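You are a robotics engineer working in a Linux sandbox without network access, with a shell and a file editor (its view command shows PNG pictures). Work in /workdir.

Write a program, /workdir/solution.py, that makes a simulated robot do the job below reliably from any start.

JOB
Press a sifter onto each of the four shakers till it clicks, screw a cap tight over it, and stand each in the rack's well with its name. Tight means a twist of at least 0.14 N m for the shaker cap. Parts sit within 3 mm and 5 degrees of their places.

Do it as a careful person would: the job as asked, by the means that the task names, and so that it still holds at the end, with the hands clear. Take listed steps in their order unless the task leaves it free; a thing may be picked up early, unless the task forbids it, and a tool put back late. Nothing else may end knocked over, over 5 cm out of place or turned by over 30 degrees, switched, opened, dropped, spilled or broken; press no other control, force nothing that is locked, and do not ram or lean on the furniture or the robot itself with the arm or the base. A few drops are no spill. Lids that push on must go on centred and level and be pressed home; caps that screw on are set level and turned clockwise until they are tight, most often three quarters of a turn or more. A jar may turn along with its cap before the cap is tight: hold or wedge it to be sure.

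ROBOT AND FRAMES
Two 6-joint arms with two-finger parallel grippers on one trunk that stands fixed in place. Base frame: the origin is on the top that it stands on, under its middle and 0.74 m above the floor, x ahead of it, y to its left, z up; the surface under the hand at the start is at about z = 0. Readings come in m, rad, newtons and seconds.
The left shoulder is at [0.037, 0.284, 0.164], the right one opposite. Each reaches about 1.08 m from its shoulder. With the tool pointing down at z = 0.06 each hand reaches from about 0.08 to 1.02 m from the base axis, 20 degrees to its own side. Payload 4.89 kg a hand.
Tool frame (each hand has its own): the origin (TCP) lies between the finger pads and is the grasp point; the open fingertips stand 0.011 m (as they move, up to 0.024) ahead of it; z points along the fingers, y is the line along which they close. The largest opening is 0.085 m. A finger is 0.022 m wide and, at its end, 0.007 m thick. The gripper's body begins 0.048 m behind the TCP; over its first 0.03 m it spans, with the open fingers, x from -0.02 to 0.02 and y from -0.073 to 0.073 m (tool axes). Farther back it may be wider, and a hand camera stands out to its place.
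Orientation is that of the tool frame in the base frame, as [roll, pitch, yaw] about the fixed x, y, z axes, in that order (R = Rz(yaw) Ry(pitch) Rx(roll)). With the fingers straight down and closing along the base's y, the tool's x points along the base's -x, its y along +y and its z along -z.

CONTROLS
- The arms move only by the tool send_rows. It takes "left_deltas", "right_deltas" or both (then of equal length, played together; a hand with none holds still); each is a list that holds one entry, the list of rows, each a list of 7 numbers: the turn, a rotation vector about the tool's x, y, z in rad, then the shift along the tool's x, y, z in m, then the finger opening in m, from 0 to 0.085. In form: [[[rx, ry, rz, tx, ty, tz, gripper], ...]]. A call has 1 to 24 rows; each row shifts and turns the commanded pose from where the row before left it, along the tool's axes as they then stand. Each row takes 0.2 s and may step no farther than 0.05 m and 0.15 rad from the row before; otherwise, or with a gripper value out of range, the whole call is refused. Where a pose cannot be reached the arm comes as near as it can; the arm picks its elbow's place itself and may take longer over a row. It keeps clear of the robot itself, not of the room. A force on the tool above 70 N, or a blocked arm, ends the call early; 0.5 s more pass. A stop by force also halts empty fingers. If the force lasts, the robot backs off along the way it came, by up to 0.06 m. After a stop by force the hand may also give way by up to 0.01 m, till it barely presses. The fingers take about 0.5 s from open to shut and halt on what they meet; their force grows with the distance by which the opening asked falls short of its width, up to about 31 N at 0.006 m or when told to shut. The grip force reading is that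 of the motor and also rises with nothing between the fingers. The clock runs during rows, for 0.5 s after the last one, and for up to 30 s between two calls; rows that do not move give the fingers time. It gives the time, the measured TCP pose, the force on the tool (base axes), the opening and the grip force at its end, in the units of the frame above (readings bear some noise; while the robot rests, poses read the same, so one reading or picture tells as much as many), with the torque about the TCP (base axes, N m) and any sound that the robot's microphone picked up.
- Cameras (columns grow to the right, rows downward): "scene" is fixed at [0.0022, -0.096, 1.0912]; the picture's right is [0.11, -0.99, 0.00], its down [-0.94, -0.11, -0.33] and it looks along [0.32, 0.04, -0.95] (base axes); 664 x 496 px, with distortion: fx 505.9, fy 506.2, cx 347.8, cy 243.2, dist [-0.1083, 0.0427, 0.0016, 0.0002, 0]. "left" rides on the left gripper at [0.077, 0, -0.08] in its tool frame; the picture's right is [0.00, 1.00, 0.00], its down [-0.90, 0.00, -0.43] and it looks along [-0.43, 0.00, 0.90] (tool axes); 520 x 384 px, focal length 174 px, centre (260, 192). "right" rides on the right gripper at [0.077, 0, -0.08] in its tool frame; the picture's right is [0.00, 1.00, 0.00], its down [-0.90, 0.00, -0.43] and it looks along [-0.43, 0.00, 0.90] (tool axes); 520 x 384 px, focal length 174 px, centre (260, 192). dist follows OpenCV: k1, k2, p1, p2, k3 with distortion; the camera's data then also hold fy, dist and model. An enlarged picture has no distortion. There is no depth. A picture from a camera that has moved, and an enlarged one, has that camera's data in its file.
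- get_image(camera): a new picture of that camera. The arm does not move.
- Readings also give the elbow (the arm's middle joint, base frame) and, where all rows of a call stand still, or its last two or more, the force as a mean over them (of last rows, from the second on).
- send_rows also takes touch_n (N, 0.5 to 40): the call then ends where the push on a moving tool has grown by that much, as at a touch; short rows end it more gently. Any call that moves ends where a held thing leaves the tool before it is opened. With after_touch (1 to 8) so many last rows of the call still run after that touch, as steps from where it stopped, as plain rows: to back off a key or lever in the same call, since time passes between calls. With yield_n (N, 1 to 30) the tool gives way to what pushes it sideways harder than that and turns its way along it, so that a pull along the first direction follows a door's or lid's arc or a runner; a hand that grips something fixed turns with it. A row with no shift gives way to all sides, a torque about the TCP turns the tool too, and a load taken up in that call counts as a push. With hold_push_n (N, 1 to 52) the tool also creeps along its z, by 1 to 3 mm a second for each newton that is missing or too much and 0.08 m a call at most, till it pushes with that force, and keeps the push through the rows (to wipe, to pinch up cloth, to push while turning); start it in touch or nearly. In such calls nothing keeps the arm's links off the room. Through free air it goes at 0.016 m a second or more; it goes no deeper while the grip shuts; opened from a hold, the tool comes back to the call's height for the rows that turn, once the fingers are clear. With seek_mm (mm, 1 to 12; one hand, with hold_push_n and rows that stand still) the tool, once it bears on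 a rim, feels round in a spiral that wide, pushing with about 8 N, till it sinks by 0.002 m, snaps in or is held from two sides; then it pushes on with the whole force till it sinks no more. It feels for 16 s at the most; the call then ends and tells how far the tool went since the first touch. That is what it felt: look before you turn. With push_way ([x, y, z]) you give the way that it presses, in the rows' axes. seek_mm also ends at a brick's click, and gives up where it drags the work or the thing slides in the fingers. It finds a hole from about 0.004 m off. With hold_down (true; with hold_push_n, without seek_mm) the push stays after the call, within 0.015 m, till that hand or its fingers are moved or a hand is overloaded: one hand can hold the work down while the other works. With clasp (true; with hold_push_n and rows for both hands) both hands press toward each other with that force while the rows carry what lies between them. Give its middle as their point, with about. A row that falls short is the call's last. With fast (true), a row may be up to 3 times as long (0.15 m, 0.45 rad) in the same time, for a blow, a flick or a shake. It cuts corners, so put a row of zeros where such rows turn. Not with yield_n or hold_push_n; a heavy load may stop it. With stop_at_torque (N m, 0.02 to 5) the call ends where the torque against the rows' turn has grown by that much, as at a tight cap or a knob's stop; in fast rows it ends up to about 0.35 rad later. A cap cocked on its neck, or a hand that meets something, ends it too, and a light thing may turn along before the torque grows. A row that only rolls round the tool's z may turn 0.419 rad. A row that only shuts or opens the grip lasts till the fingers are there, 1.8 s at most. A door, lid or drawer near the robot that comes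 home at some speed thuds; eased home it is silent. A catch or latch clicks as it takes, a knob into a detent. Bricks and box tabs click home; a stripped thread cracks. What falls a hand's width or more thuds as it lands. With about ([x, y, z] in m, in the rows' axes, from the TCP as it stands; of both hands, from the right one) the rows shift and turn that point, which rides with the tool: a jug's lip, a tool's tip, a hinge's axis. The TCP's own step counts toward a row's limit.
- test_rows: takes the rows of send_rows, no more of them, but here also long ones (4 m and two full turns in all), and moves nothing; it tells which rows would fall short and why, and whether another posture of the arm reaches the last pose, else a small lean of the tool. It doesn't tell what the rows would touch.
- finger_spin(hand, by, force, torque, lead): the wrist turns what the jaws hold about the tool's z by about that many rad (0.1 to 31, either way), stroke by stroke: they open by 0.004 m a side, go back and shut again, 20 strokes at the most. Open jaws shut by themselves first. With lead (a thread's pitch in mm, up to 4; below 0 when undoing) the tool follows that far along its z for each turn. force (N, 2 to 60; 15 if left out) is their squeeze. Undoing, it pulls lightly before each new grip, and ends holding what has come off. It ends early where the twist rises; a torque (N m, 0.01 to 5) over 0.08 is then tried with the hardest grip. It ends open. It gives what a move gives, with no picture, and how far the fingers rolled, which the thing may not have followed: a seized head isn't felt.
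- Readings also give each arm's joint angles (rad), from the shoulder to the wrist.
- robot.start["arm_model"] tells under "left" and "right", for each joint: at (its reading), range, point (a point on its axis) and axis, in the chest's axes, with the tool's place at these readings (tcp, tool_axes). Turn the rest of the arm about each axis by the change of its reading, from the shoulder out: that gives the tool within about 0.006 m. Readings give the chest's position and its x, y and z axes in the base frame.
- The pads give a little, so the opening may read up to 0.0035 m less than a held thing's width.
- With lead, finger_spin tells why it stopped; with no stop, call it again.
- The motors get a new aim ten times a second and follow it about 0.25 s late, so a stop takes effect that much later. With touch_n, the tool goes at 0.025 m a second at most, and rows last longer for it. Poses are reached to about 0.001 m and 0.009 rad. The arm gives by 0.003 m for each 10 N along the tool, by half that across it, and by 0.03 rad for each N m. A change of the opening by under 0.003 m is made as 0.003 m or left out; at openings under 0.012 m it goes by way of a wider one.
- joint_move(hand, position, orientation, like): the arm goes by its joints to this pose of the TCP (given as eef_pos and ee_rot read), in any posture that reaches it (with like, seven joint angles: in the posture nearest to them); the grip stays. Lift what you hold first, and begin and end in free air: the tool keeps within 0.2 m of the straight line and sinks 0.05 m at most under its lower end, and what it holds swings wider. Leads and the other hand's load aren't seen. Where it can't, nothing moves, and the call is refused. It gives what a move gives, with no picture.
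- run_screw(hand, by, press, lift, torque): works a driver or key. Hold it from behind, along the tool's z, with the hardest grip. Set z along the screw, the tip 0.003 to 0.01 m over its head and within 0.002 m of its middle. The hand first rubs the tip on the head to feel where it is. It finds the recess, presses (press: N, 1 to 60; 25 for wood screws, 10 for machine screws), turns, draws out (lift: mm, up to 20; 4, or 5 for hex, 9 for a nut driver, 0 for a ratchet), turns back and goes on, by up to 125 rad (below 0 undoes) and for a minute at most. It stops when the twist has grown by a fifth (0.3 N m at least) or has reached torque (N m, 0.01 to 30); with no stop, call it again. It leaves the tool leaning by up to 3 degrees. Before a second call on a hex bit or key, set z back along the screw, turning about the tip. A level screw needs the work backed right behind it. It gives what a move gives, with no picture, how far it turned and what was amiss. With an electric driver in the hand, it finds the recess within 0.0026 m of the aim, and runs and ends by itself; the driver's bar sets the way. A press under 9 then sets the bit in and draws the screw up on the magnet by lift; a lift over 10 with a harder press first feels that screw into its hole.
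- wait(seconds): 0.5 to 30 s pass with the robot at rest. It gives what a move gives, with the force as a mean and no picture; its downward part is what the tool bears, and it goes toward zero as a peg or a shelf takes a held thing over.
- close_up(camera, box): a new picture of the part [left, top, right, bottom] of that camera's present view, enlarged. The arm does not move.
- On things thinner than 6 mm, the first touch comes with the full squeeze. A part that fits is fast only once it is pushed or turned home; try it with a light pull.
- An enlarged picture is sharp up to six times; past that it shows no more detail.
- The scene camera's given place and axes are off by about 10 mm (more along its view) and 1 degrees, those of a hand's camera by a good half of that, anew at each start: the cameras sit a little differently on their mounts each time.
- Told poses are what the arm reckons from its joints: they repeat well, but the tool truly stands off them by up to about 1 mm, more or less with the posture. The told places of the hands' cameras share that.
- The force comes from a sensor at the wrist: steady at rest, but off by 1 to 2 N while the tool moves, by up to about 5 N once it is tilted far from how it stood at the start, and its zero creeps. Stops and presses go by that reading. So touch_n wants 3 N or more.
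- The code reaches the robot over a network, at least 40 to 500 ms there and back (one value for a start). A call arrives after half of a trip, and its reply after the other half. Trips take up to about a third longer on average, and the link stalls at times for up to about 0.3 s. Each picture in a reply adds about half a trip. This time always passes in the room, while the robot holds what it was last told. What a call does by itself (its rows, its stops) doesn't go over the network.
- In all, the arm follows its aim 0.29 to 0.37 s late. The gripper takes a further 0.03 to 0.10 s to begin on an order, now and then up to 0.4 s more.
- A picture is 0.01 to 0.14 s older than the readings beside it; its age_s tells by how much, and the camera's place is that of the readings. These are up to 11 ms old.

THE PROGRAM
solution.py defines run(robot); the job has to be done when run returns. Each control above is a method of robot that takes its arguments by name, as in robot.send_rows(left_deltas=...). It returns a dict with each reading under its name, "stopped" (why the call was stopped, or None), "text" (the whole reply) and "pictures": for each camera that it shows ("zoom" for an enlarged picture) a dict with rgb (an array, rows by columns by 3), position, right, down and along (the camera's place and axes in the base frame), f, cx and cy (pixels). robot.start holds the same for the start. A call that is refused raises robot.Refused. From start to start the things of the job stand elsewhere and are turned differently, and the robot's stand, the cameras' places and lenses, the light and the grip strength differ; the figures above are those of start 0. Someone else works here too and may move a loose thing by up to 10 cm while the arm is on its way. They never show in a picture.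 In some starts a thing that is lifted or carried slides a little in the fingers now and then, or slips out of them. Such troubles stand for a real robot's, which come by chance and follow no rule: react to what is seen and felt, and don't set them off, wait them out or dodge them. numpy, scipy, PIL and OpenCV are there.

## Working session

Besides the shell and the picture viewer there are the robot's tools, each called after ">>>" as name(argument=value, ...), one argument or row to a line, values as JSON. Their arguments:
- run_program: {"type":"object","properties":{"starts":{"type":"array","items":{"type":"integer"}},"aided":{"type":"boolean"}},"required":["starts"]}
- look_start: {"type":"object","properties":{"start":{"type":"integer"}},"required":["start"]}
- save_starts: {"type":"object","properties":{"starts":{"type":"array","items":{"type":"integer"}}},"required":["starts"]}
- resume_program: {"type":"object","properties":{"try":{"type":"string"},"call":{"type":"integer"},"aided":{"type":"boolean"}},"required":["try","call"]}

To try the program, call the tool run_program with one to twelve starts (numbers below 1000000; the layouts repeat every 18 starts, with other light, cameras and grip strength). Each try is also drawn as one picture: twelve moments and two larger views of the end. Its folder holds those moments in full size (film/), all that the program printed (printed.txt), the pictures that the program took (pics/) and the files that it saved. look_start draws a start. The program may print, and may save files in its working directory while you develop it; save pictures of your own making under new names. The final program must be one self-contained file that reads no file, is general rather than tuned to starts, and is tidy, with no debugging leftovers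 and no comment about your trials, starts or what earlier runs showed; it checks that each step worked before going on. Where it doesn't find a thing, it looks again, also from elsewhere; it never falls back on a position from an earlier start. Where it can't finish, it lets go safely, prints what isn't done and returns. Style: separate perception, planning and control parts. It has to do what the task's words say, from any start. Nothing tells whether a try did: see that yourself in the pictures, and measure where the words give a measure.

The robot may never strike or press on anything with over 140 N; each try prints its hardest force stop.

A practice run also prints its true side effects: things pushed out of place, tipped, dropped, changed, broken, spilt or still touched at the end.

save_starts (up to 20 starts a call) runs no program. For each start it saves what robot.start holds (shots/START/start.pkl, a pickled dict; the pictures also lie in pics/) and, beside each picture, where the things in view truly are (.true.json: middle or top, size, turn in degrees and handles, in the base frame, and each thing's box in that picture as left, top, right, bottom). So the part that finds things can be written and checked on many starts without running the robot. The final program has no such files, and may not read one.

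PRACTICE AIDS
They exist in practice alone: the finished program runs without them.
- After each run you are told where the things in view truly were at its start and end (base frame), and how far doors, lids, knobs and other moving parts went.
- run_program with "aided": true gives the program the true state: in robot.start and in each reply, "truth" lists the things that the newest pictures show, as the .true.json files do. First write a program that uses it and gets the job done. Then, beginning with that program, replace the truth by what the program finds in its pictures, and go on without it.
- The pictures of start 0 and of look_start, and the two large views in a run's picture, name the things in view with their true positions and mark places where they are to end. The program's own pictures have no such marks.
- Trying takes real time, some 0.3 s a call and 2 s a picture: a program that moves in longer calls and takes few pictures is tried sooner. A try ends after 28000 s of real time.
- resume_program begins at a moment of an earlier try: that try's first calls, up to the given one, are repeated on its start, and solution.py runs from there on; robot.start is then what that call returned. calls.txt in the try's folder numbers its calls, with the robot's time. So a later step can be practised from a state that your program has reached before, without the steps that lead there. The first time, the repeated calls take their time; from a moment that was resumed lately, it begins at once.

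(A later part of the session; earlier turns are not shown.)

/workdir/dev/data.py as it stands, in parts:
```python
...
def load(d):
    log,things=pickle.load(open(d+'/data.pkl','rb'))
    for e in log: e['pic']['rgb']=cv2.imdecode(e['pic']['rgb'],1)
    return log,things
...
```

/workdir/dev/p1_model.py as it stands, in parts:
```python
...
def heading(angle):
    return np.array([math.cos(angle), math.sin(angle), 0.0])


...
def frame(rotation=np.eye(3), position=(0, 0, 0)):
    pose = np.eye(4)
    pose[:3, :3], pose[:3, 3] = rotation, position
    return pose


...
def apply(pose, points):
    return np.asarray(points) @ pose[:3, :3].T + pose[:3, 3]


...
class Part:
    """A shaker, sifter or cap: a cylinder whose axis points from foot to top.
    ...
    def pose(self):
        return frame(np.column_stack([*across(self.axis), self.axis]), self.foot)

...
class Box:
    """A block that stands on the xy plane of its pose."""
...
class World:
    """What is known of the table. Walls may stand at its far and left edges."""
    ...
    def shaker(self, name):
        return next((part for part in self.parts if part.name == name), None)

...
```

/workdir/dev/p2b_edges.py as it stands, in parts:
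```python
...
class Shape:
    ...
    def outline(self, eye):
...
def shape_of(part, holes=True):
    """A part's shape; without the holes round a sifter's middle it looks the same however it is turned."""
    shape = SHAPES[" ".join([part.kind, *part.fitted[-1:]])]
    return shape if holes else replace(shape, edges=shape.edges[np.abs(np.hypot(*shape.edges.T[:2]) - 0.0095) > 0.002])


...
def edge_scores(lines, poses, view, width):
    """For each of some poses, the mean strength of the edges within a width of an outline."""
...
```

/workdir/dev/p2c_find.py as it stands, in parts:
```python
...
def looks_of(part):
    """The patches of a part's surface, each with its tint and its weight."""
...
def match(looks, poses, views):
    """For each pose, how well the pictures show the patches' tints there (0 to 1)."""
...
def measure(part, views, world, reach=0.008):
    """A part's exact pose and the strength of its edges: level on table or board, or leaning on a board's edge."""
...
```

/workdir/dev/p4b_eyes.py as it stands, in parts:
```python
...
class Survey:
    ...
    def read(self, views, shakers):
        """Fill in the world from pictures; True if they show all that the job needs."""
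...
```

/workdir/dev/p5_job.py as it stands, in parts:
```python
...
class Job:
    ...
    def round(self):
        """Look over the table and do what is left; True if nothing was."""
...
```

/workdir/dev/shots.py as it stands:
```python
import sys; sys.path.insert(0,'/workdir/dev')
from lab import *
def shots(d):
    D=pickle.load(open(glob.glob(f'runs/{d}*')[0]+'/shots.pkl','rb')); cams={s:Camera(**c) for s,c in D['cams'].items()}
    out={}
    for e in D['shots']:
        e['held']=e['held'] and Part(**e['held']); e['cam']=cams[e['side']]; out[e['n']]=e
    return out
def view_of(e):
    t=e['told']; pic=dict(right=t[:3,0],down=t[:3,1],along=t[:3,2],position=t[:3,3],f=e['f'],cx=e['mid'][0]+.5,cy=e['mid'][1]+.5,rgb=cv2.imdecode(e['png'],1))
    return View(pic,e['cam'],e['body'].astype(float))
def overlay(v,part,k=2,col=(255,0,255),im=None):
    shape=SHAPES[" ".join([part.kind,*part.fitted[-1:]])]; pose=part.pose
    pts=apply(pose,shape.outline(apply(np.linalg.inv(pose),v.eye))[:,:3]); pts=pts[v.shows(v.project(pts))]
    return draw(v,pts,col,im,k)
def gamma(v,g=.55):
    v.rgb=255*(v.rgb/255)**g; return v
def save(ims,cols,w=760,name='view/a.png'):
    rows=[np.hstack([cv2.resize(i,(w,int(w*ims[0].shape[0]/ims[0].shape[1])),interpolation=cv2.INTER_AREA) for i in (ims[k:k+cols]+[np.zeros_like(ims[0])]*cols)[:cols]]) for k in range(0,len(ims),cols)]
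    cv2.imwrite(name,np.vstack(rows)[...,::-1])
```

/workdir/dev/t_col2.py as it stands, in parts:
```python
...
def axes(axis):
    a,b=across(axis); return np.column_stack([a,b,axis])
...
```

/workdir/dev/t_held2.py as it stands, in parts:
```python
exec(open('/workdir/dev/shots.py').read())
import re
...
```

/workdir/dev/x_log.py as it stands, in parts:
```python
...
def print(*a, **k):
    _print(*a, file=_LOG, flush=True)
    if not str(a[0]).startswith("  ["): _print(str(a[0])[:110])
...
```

View /workdir/view/a.png

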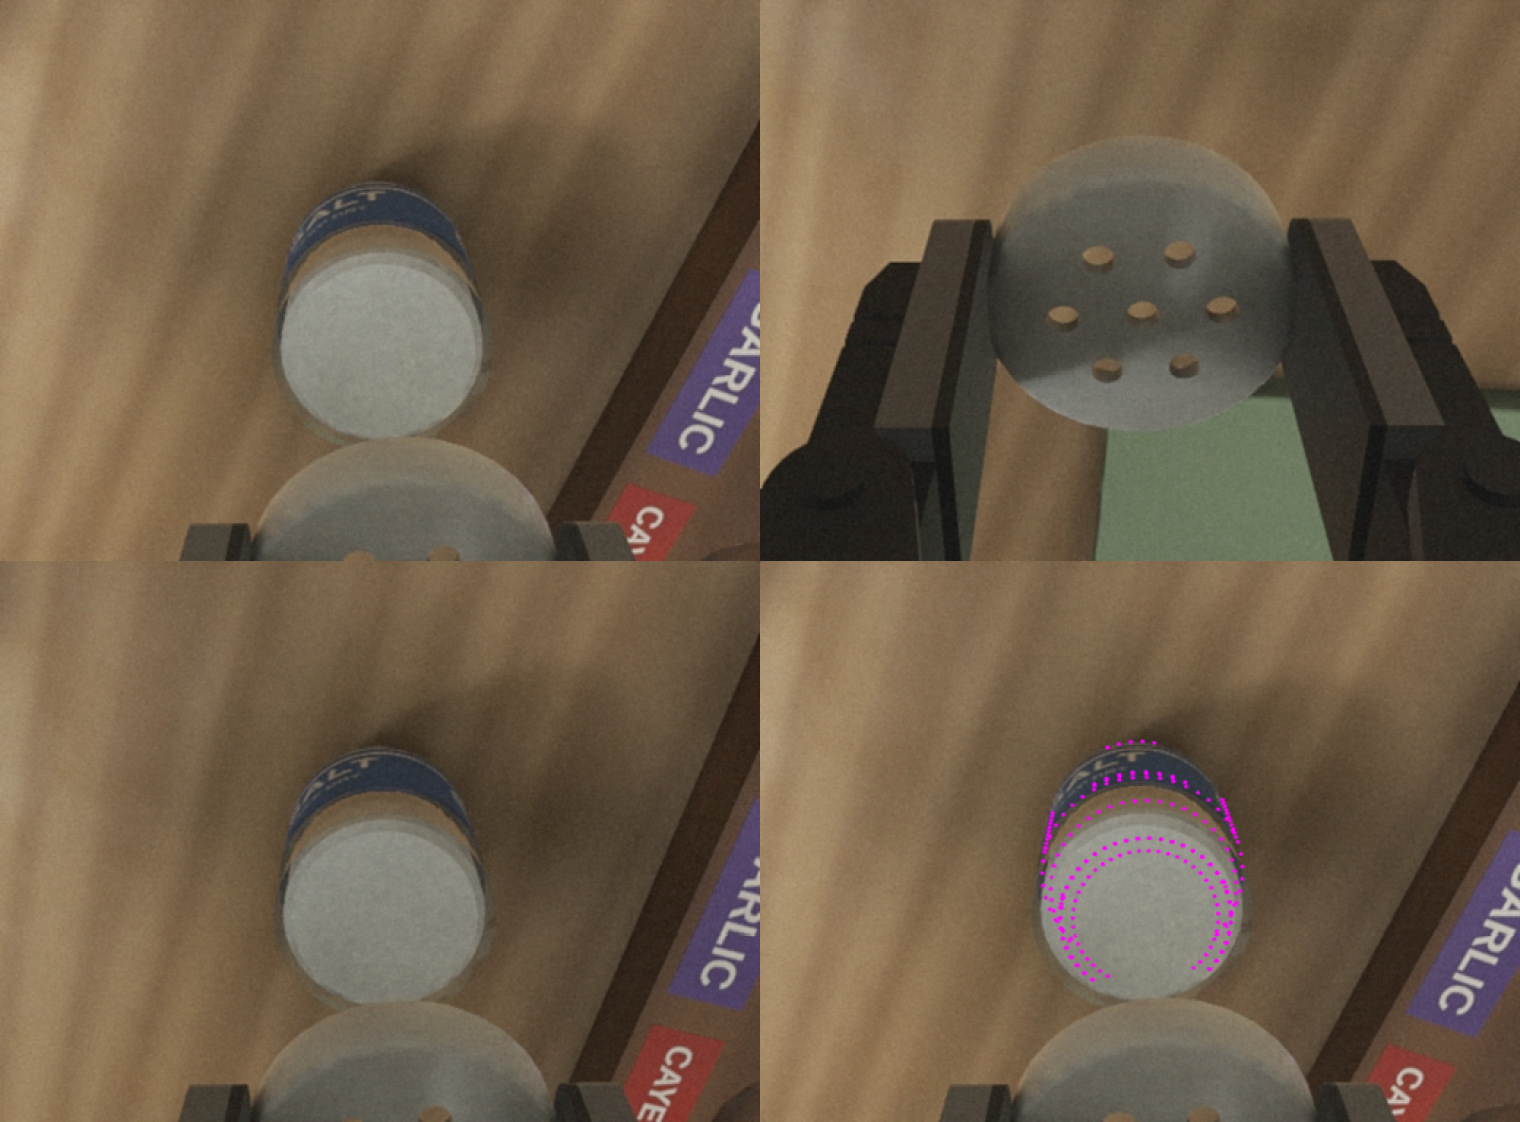

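```bash
cd /workdir && grep -n -i "salt" runs/018_start6/log.txt | head -20 | cut -c1-260; grep -n -i "tilt [0-9.]*/1[0-9][0-9]" runs/01[4-8]*/log.txt | cut -c1-200 | head
```

```text
51:  [182 t370] == assemble salt shaker
52:  [184 t374] sees salt shaker s0.28 [366.2, -451.6, 22.1] shift 2.3 err [0.2, -2.6, 0.1] tilt 89.8/90
53:  [191 t390] seize right salt shaker gap 0.0437 gf 29.8 lean 0.87
54:  [194 t396] held salt shaker s0.34 at [-9.0, -0.1, 1.0] moved [-8.6, -0.1, -8.0] lean [-43.9, -0.1] err [0.8, -1.1, 9.8] tilt 0.4/180
55:  [197 t405] touch True salt shaker foot [224.5, 0.2, 9.2] F [-2.1, 2.4, -0.5]
56:  [199 t408] == press_sifter salt
60:  [211 t437] sees salt shaker s0.21 None
61:Looking again: the salt shaker is not where it was.
66:  [246 t497] == assemble salt shaker
67:  [246 t497] == press_sifter salt
71:  [257 t517] sees salt shaker s0.22 None
72:Looking again: the salt shaker is not where it was.
77:  [291 t578] == assemble salt shaker
78:  [291 t578] == press_sifter salt
82:  [303 t601] sees salt shaker s0.18 None
83:Looking again: the salt shaker is not where it was.
88:  [336 t660] == assemble salt shaker
89:  [336 t660] == press_sifter salt
93:  [348 t683] sees salt shaker s0.20 None
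94:Looking again: the salt shaker is not where it was.
runs/018_start3/log.txt:11:  [79 t154] held cap s0.59 at [1.3, 0.3, 12.4] moved [-0.7, 0.3, -0.0] lean [-3.0, 0.1] err [-0.2, -0.6, 2.2] tilt 0.0/176
runs/018_start6/log.txt:54:  [194 t396] held salt shaker s0.34 at [-9.0, -0.1, 1.0] moved [-8.6, -0.1, -8.0] lean [-43.9, -0.1] err [0.8, -1.1, 9.8] tilt 0.4/180
```

```bash
cd /workdir; grep -H "sees .*shaker.*/\(8[0-9]\|9[0-9]\)$" runs/01[5-8]*/log.txt | cut -c1-170; cat dev/data.py | head -30; python3 - <<'E'
import pickle
AX=pickle.load(open('dev/axes.pkl','rb'))
for k,v in AX.items(): print(k, v.round(2))
E
```

```text
runs/017_start13/log.txt:  [479 t979] sees salt shaker s0.39 [238.0, -427.1, 22.1] shift 0.8 err [0.0, -0.1, 0.1] tilt 89.9/90
runs/018_start1/log.txt:  [337 t619] sees pepper shaker s0.53 [188.8, 330.6, 21.5] shift 1.3 err [-0.2, 0.6, -0.5] tilt 89.2/90
runs/018_start1/log.txt:  [339 t621] sees pepper shaker s0.55 [189.3, 330.2, 21.7] shift 0.6 err [0.3, 0.2, -0.3] tilt 89.5/90
runs/018_start1/log.txt:  [341 t622] sees pepper shaker s0.52 [189.0, 330.3, 21.4] shift 0.4 err [-0.0, 0.3, -0.6] tilt 89.2/90
runs/018_start1/log.txt:  [356 t658] sees pepper shaker s0.52 [179.5, 0.2, 21.8] shift 0.6 err [-0.5, 1.2, -0.2] tilt 89.7/90
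runs/018_start1/log.txt:  [462 t870] sees cayenne shaker s0.51 [326.1, 474.8, 21.2] shift 2.0 err [0.1, -0.2, -0.8] tilt 89.0/90
runs/018_start1/log.txt:  [464 t872] sees cayenne shaker s0.48 [326.1, 475.2, 21.3] shift 0.4 err [0.1, 0.2, -0.7] tilt 89.0/90
runs/018_start1/log.txt:  [481 t908] sees cayenne shaker s0.52 [179.6, -6.0, 22.1] shift 6.0 err [0.6, 0.0, 0.1] tilt 90.0/90
runs/018_start1/log.txt:  [483 t910] sees cayenne shaker s0.54 [179.6, -6.4, 22.1] shift 0.4 err [0.6, -0.4, 0.1] tilt 90.0/90
runs/018_start1/log.txt:  [499 t940] sees cayenne shaker s0.53 [180.5, -0.1, 21.9] shift 0.5 err [0.5, -0.1, -0.1] tilt 89.9/90
runs/018_start10/log.txt:  [307 t656] sees garlic shaker s0.46 [375.8, -397.6, 21.7] shift 0.7 err [0.8, -0.6, -0.3] tilt 89.8/90
runs/018_start2/log.txt:  [422 t795] sees pepper shaker s0.48 [569.7, 267.1, 21.3] shift 2.1 err [-0.3, 0.1, -0.7] tilt 88.9/90
runs/018_start2/log.txt:  [439 t828] sees pepper shaker s0.46 [208.8, -0.4, 21.8] shift 1.3 err [-0.2, -0.4, -0.2] tilt 89.7/90
runs/018_start5/log.txt:  [301 t560] sees pepper shaker s0.45 [160.5, 610.9, 21.5] shift 1.3 err [0.5, -0.1, -0.5] tilt 89.4/90
runs/018_start5/log.txt:  [318 t596] sees pepper shaker s0.53 [208.4, 6.7, 21.9] shift 6.8 err [0.4, 0.7, -0.1] tilt 89.8/90
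runs/018_start5/log.txt:  [320 t598] sees pepper shaker s0.55 [208.2, 6.8, 21.9] shift 0.3 err [0.2, 0.8, -0.1] tilt 89.9/90
runs/018_start5/log.txt:  [336 t627] sees pepper shaker s0.54 [209.3, 0.4, 21.8] shift 0.8 err [0.3, 0.4, -0.2] tilt 89.8/90
runs/018_start5/log.txt:  [351 t656] sees pepper shaker s0.54 [209.3, 0.9, 22.0] shift 1.1 err [0.3, 0.9, -0.0] tilt 89.9/90
runs/018_start5/log.txt:  [391 t718] sees pepper shaker s0.65 [209.2, 0.8, 21.7] shift 0.1 err [0.2, 0.8, -0.3] tilt 89.8/90
runs/018_start5/log.txt:  [407 t747] sees pepper shaker s0.65 [209.3, 0.2, 21.8] shift 0.8 err [0.3, 1.2, -0.2] tilt 89.8/90
runs/018_start5/log.txt:  [422 t775] sees pepper shaker s0.65 [210.1, -0.1, 21.8] shift 0.3 err [0.1, 0.9, -0.2] tilt 89.8/90
runs/018_start5/log.txt:  [439 t806] sees pepper shaker s0.65 [209.6, -1.1, 21.9] shift 1.1 err [0.6, 0.9, -0.1] tilt 89.8/90
runs/018_start5/log.txt:  [483 t870] sees pepper shaker s0.65 [207.9, 4.9, 21.9] shift 0.1 err [-0.1, 0.9, -0.1] tilt 89.7/90
runs/018_start5/log.txt:  [498 t899] sees pepper shaker s0.65 [209.5, 5.2, 21.8] shift 5.2 err [0.5, 1.2, -0.2] tilt 89.9/90
runs/018_start5/log.txt:  [500 t900] sees pepper shaker s0.66 [209.5, 5.1, 22.0] shift 0.2 err [0.5, 1.1, 0.0] tilt 89.8/90
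runs/018_start5/log.txt:  [517 t931] sees pepper shaker s0.64 [209.6, 3.2, 21.7] shift 3.3 err [-0.4, 1.2, -0.3] tilt 89.8/90
runs/018_start5/log.txt:  [532 t959] sees pepper shaker s0.65 [209.3, 0.3, 22.0] shift 0.8 err [0.3, 1.3, -0.0] tilt 89.8/90
runs/018_start5/log.txt:  [573 t1020] sees pepper shaker s0.58 [208.6, -0.4, 21.3] shift 0.6 err [0.6, 1.6, -0.7] tilt 89.3/90
runs/018_start5/log.txt:  [575 t1022] sees pepper shaker s0.63 [208.4, -0.7, 22.0] shift 0.8 err [0.4, 1.3, 0.0] tilt 89.6/90
runs/018_start5/log.txt:  [577 t1024] sees pepper shaker s0.56 [208.5, -0.6, 21.3] shift 0.7 err [0.5, 1.4, -0.7] tilt 89.3/90
runs/018_start5/log.txt:  [594 t1056] sees pepper shaker s0.65 [208.2, 7.2, 21.9] shift 7.4 err [0.2, 1.2, -0.1] tilt 89.8/90
runs/018_start5/log.txt:  [596 t1057] sees pepper shaker s0.66 [208.2, 7.5, 21.9] shift 0.4 err [0.2, 1.5, -0.1] tilt 89.7/90
runs/018_start5/log.txt:  [612 t1087] sees pepper shaker s0.65 [209.5, -1.2, 22.0] shift 1.3 err [0.5, 1.8, 0.0] tilt 89.8/90
runs/018_start5/log.txt:  [629 t1117] sees pepper shaker s0.65 [209.6, 3.1, 21.9] shift 3.1 err [0.6, 1.1, -0.1] tilt 89.9/90
runs/018_start5/log.txt:  [673 t1182] sees pepper shaker s0.61 [209.3, -0.4, 21.6] shift 0.3 err [0.3, 1.6, -0.4] tilt 89.7/90
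runs/018_start5/log.txt:  [689 t1212] sees pepper shaker s0.65 [210.2, 0.1, 21.8] shift 0.2 err [0.2, 1.1, -0.2] tilt 89.8/90
runs/018_start5/log.txt:  [704 t1241] sees pepper shaker s0.65 [210.0, -0.2, 21.9] shift 0.2 err [-0.0, 1.8, -0.1] tilt 89.9/90
runs/018_start5/log.txt:  [720 t1270] sees pepper shaker s0.65 [209.3, 1.9, 22.0] shift 2.1 err [0.3, 0.9, -0.0] tilt 89.8/90
runs/018_start5/log.txt:  [763 t1334] sees pepper shaker s0.64 [209.9, 0.5, 21.7] shift 0.2 err [-0.1, 1.5, -0.3] tilt 89.8/90
runs/018_start5/log.txt:  [779 t1363] sees pepper shaker s0.65 [210.7, -1.2, 21.9] shift 1.4 err [0.7, 0.8, -0.1] tilt 89.9/90
runs/018_start5/log.txt:  [793 t1390] sees pepper shaker s0.66 [209.3, 3.3, 21.9] shift 3.3 err [0.3, 1.3, -0.1] tilt 89.8/90
runs/018_start5/log.txt:  [807 t1418] sees pepper shaker s0.65 [209.1, 0.5, 21.9] shift 1.0 err [0.1, 1.5, -0.1] tilt 89.7/90
runs/018_start6/log.txt:  [184 t374] sees salt shaker s0.28 [366.2, -451.6, 22.1] shift 2.3 err [0.2, -2.6, 0.1] tilt 89.8/90
import pickle,glob,cv2,numpy as np
def load(d):
    log,things=pickle.load(open(d+'/data.pkl','rb'))
    for e in log: e['pic']['rgb']=cv2.imdecode(e['pic']['rgb'],1)
    return log,things
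def sheet(ims,cols,w,out='view/a.png'):
    ims=[cv2.resize(a,(w,int(w*a.shape[0]/a.shape[1])),interpolation=cv2.INTER_AREA) for a in ims]
    h=max(a.shape[0] for a in ims); rows=(len(ims)+cols-1)//cols
    m=np.zeros((rows*h,cols*w,3),np.uint8)
    for i,a in enumerate(ims): m[i//cols*h:i//cols*h+a.shape[0],i%cols*w:i%cols*w+w]=a
    cv2.imwrite(out,m[:,:,::-1])
('runs/010_start1', 'pepper') [-0.96  0.27  0.  ]
('runs/010_start1', 'cayenne') [0.32 0.95 0.  ]
('runs/010_start6', 'salt') [ 0.18 -0.98 -0.  ]
('runs/010_start6', 'pepper') [ 0.99 -0.12  0.  ]
('runs/010_start6', 'cayenne') [-1.   0.1 -0. ]
('runs/011_start20', 'pepper') [ 1.   -0.09 -0.  ]
('runs/011_start23', 'salt') [-0.93 -0.38 -0.  ]
('runs/011_start23', 'pepper') [-0.97  0.23 -0.  ]
('runs/011_start28', 'garlic') [ 0.19 -0.98 -0.  ]
('runs/012_start31', 'salt') [-0.04 -1.   -0.  ]
('runs/012_start32', 'pepper') [-0.05  1.   -0.  ]
('runs/012_start32', 'garlic') [ 0.15 -0.99 -0.  ]
```

```bash
cd /workdir && cat > dev/t_dir.py <<'E'
exec(open('dev/shots.py').read())
import re
from multiprocessing import Pool
def job(a):
    d,n,name=a
    e=shots(d)[n]; v=view_of(e)
    t=[t for t in e['truth'] if t['name']==name+' shaker'][0]
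    W=World(); c=np.array(t['centre'])
    if c[2]>.03: W.boards=[Box(frame(position=c*[1,1,0]),np.array([.25,.3,.01]))]
    res=[]
    for yaw in np.arange(24)*math.pi/12:
        p=Part('shaker',c,heading(yaw),name)
        res.append((match(looks_of(p),p.pose[None],[v])[0],yaw))
    yaw=max(res)[1]; out=[]
    for y in (yaw,yaw+math.pi):
        p=Part('shaker',c,heading(y),name)
        r=max((measure(p,[v],W,reach) for reach in (.008,.025)),key=lambda r:r[1])
        lines=shape_of(p).outline(apply(np.linalg.inv(r[0].pose),v.eye))
        out.append(f"s{r[1]:.2f} e{edge_scores(lines,r[0].pose[None],v,.0004)[0]:.2f} m{match(looks_of(p),r[0].pose[None],[v])[0]:.2f} err{np.linalg.norm(r[0].centre-c)*1000:.1f} {r[0].axis[:2].round(2)}")
    return d,n,name,out,overlay(v,r[0],1)
J=[]
for f in sorted(glob.glob('runs/01[5-8]*/log.txt')):
    k=0
    for l in open(f):
        m=re.match(r'\s+\[(\d+) t\d+\] sees (\w+) shaker.*/(8\d|9\d)$',l.strip('\n'))
        if m and k<5: J.append((f.split('/')[1],int(m[1]),m[2])); k+=1
with Pool(6) as P: R=P.map(job,J)
for r in R: print(*r[:4])
save([r[4] for r in R if r[2] in('salt','garlic')],3,500)
E
nproc; python3 dev/t_dir.py
```

```text
2multiprocessing.pool.RemoteTraceback: 
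"""
Traceback (most recent call last):
  File "/workdir/dev/t_dir.py", line 6, in job
    e=shots(d)[n]; v=view_of(e)
      ~~~~~~~~^^^
KeyError: 337
"""

The above exception was the direct cause of the following exception:

Traceback (most recent call last):
  File "/workdir/dev/t_dir.py", line 27, in <module>
    with Pool(6) as P: R=P.map(job,J)
                         ~~~~~^^^^^^^
KeyError: 337
```

View /workdir/view/a.png

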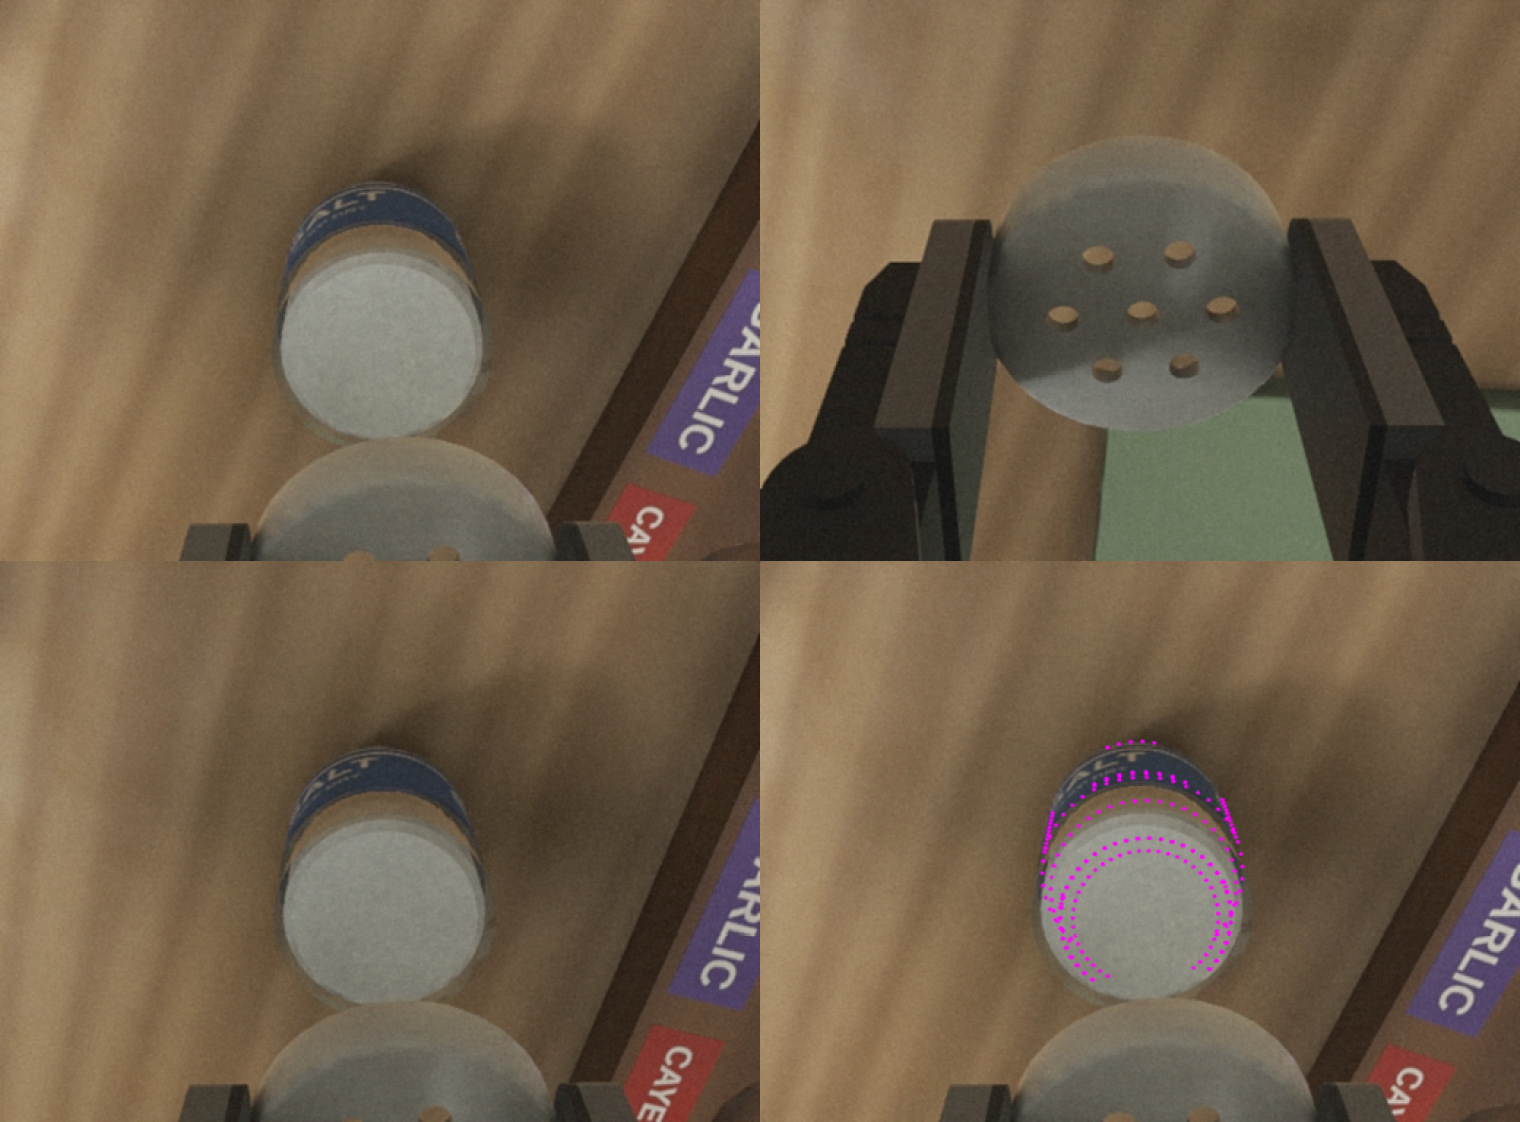

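```bash
cd /workdir && sed -i "s#glob.glob(f'runs/{d}\*')\[0\]+'/shots.pkl'#f'runs/{d}/shots.pkl'#" dev/shots.py && sed -i 's/Pool(6)/Pool(2)/' dev/t_dir.py && python3 dev/t_dir.py
```

```text
017_start13 479 salt ['s0.39 e0.36 m0.78 err0.1 [-0.04 -1.  ]', 's0.31 e0.30 m0.52 err1.4 [0. 1.]']
018_start1 337 pepper ['s0.53 e0.51 m0.75 err0.9 [-0.96  0.29]', 's0.22 e0.20 m0.22 err1.7 [ 0.98 -0.21]']
018_start1 339 pepper ['s0.55 e0.53 m0.64 err0.5 [-0.96  0.29]', 's0.25 e0.24 m0.17 err5.5 [ 0.96 -0.27]']
018_start1 341 pepper ['s0.52 e0.50 m0.76 err0.8 [-0.96  0.29]', 's0.22 e0.21 m0.20 err1.8 [ 0.97 -0.22]']
018_start1 356 pepper ['s0.52 e0.49 m0.76 err1.3 [0.01 1.  ]', 's0.26 e0.25 m0.20 err3.6 [ 0. -1.]']
018_start1 462 cayenne ['s0.52 e0.51 m0.91 err0.9 [0.32 0.95]', 's0.20 e0.19 m0.21 err8.4 [-0.29 -0.96]']
018_start10 307 garlic ['s0.45 e0.43 m0.93 err1.0 [ 0.19 -0.98]', 's0.25 e0.25 m0.14 err3.4 [-0.27  0.96]']
018_start2 422 pepper ['s0.48 e0.47 m0.92 err0.8 [ 1.   -0.09]', 's0.25 e0.22 m0.21 err1.9 [-1.    0.03]']
018_start2 439 pepper ['s0.46 e0.43 m0.95 err0.5 [ 0.5  -0.87]', 's0.27 e0.26 m0.15 err3.5 [-0.47  0.88]']
018_start5 301 pepper ['s0.45 e0.45 m0.66 err0.7 [-0.97  0.23]', 's0.26 e0.27 m0.19 err10.8 [ 0.97 -0.23]']
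018_start5 318 pepper ['s0.54 e0.52 m0.85 err0.9 [0.97 0.25]', 's0.25 e0.24 m0.13 err3.0 [-0.97 -0.25]']
018_start5 320 pepper ['s0.55 e0.53 m0.87 err0.8 [0.97 0.25]', 's0.25 e0.24 m0.12 err2.9 [-0.97 -0.24]']
018_start5 336 pepper ['s0.54 e0.53 m0.86 err0.6 [0.97 0.26]', 's0.25 e0.24 m0.12 err2.8 [-0.97 -0.25]']
018_start5 351 pepper ['s0.54 e0.53 m0.86 err0.9 [0.97 0.26]', 's0.25 e0.24 m0.12 err3.0 [-0.97 -0.24]']
018_start6 184 salt ['s0.48 e0.45 m0.91 err0.9 [ 0.19 -0.98]', 's0.28 e0.25 m0.75 err2.4 [-0.19  0.98]']
```

```bash
cd /workdir && grep -v "screw\|bring\|held\|touch" runs/018_start5/log.txt | sed -n 1,52p | cut -c1-250; cat dev/t_why.py | head -40; cat dev/t_plan.py
```

```text
  [0 t0] == round
  [53 t90] cal [-3.0, -1.4, 7.3] [0.09, 0.31, -0.19] misfit 0.2 13
  [53 t90] cal [1.3, 3.3, 6.4] [-0.0, -0.36, -0.44] misfit 0.2 13
  [53 t90] survey True 16 boards 2 table 0.72 0.78 salL(0.148,-0.183) cay(0.367,0.594) gar(0.439,-0.049) pepL(0.160,0.611) cap(0.211,0.324) cap(0.179,-0.061) cap(0.242,0.185) cap(0.305,-0.282) sif(0.221,0.546) sif(0.243,0.022) sif(0.312,-0.365) sif(0
  [53 t90] == assemble cayenne shaker
  [56 t112] sees cayenne shaker s0.46 [366.7, 592.4, 50.0] shift 1.9 err [-0.3, 0.4, 0.0] tilt 0.0/0
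  [60 t120] seize left cayenne shaker gap 0.0436 gf 38.1 lean 0.00
  [68 t140] == press_sifter cayenne
  [71 t147] sees sifter s0.70 [312.1, -365.3, 12.1] shift 0.4 err [0.1, 0.7, 0.1] tilt 23.3/22
  [79 t160] seize right sifter gap 0.0376 gf 37.8 lean 0.00
  [83 t167] sees cayenne shaker s0.52 [148.6, 59.7, 40.0] shift 1.4 err [0.6, 0.7, 0.0] tilt 0.0/0
  [92 t179] ! heard: snap
  [94 t181] press True F [0.4, 2.1, 5.5] tcp 97.4
  [96 t184] == start_cap cayenne
  [98 t189] sees cap s0.63 [178.4, -61.0, 11.5] shift 0.4 err [0.4, 1.0, -0.5] tilt 0.0/0
  [101 t198] seize right cap gap 0.0444 gf 37.8 lean 0.01
  [106 t206] sees cayenne shaker s0.66 [148.6, 59.7, 40.0] shift 0.0 err [0.6, 0.7, 0.0] tilt 0.0/0
  [150 t262] sees cayenne shaker s0.65 [148.4, 59.9, 40.0] shift 0.3 err [0.4, 0.9, -0.0] tilt 0.0/0
  [165 t294] seize right cap gap 0.044 gf 37.3 lean 0.01
  [169 t304] sees cayenne shaker s0.00 None
  [169 t304] == tighten right
  [180 t333] seize left cayenne shaker gap 0.0436 gf 38.1 lean 1.58
The cayenne shaker's cap is tight at 0.22 N m.
  [189 t346] == stand_in_well right
  [191 t347] rack [381.5, 144.7] err [-0.5, 0.7]
  [198 t362] == assemble garlic shaker
  [200 t366] sees garlic shaker s0.46 [438.9, -49.0, 50.0] shift 0.4 err [-0.1, 1.0, 0.0] tilt 0.0/0
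  [207 t376] seize right garlic shaker gap 0.044 gf 37.4 lean 0.00
  [215 t394] == press_sifter garlic
  [217 t396] sees sifter s0.74 [243.7, 22.4, 5.0] shift 0.5 err [0.7, 1.4, -0.0] tilt 0.0/0
  [220 t405] seize right sifter gap 0.0376 gf 37.4 lean 0.00
  [224 t409] sees garlic shaker s0.47 [166.1, -29.9, 40.0] shift 1.1 err [0.1, 1.1, 0.0] tilt 0.0/0
  [234 t422] ! heard: snap
  [236 t424] press True F [-1.7, -0.2, 6.0] tcp 97.0
  [238 t427] == start_cap garlic
  [240 t432] sees cap s0.63 [305.4, -282.6, 21.5] shift 0.7 err [1.4, 0.4, -0.5] tilt 0.0/0
  [246 t443] seize right cap gap 0.044 gf 37.6 lean 0.00
  [250 t450] sees garlic shaker s0.65 [166.5, -29.5, 40.0] shift 0.5 err [0.5, 1.5, 0.0] tilt 0.0/0
  [261 t476] seize right cap gap 0.0444 gf 37.7 lean 0.00
  [265 t487] sees garlic shaker s0.00 None
  [265 t487] == tighten right
  [278 t517] seize left garlic shaker gap 0.0436 gf 37.3 lean 1.57
The garlic shaker's cap is tight at 0.21 N m.
  [286 t529] == stand_in_well right
  [288 t531] rack [381.3, 144.9] err [-0.7, 0.9]
  [297 t549] == assemble pepper shaker
  [301 t560] sees pepper shaker s0.45 [160.5, 610.9, 21.5] shift 1.3 err [0.5, -0.1, -0.5] tilt 89.4/90
  [308 t573] seize left pepper shaker gap 0.0436 gf 37.2 lean 1.20
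  [318 t596] sees pepper shaker s0.53 [208.4, 6.7, 21.9] shift 6.8 err [0.4, 0.7, -0.1] tilt 89.8/90
  [320 t598] sees pepper shaker s0.55 [208.2, 6.8, 21.9] shift 0.3 err [0.2, 0.8, -0.1] tilt 89.9/90
  [326 t609] seize left pepper shaker gap 0.0436 gf 37.6 lean 1.04
  [336 t627] sees pepper shaker s0.54 [209.3, 0.4, 21.8] shift 0.8 err [0.3, 0.4, -0.2] tilt 89.8/90
import sys; sys.path.insert(0,'/workdir/dev')
from lab import *
import re,collections
src=open('dev/p3_plan.py').read().replace("return np.min([room.min(1) for room in rooms], axis=0)","self.last=np.array([room.min(1) for room in rooms]); self.arg=np.array([room.argmin(1) for room in rooms]); return self.last.min(0)")
exec(src)
def names(W,ign,other=True):
    return ['floor','far','left']+['board']*len(W.boards)+['leaf']*len(W.leaflet)+['rack']+[p.label for p in W.parts if p not in ign]+['pole','own0','own4','olinks','ohand']
d=dirof(sys.argv[1]); W=true_world(d); P=Planner(KIN,W); C=Chooser(P)
xy=np.array([float(v) for v in sys.argv[2:4]]); p=min(W.parts,key=lambda p:np.linalg.norm(p.centre[:2]-xy)); print(p.label,p.centre,p.axis)
poses,costs=grasp_poses(p); N=names(W,[p])
for s in SIDES:
    arm=C.parked(s).but(gap=2*p.radius+.011); q=P.solve(s,poses); ok=np.flatnonzero(~np.isnan(q[:,0])); print(s,'reach',len(ok),'of',len(q),'swing',P.swing_range(arm))
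    if not len(ok): continue
    r=P._room(arm,q[ok],C.idle(s),[p],0.0); L=P.last.copy(); A=P.arg.copy()
    for k in np.argsort(-r)[:8]:
        pose=poses[ok[k]]; e=P.way_out(arm,pose,C.idle(s),[p]); held=p.moved(np.linalg.inv(pose))
        e2=P.way_out(arm.but(gap=2*p.radius,held=held),pose,C.idle(s),[p])
        print(f"  {r[k]*1000:5.0f} cost {costs[ok[k]]:.1f} z {pose[:3,2].round(2)} x {pose[:3,0].round(2)} q {q[ok[k]].round(2)}",[(N[j],int(L[j,k]*1000),int(A[j,k])) for j in np.argsort(L[:,k])[:3]],'in',e is not None and C.in_view(s,e,p.centre),e is not None,'out',e2 is not None)
import sys; sys.path.insert(0,'/workdir/dev')
from lab import *
for d in ([dirof(n) for n in sys.argv[1:]] or DIRS):
    W=true_world(d); P=Planner(KIN,W); C=Chooser(P); st=[C.parked(s) for s in SIDES]; out=d[14:]+':'; t0=time.time()
    for p in list(W.parts):
        g=C.grasp(p,st)
        if g is None: out+=f" NOGRASP {p.label} {p.centre} {p.tilt:.1f};"; continue
        held=p.moved(np.linalg.inv(g.pose)); lean=angle_between(held.axis,-UP)
        if lean>.05 or p.kind=='shaker':
            keep=W.parts; W.replace(p,None)
            pd=C.put_down(C.parked(g.side).but(held=held,gap=2*p.radius),np.array([.24,0,0])); W.parts=keep
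            if lean>.05 or pd is None: out+=f" {p.label[:3]}({g.side[0]} lean {lean:.1f}->"+("NOPUT" if pd is None else f"{held.moved(pd.pose).foot[:2].round(2)}{' LAY' if held.moved(pd.pose).lying else ''}")+")"
    print(out,f'{time.time()-t0:.0f}s')
for s in SIDES:
    held=Part('shaker',np.array([0,0,.0485]),-UP,'salt',['sifter','cap']); t0=time.time()
    m=C.meeting(C.parked(s).but(held=held,gap=.045),C.idle(s)); print(s,m and (m[0][:3,3],m[1][:3,2].round(2),P.solve(C.idle(s).side,m[1]).round(2)),time.time()-t0)
```

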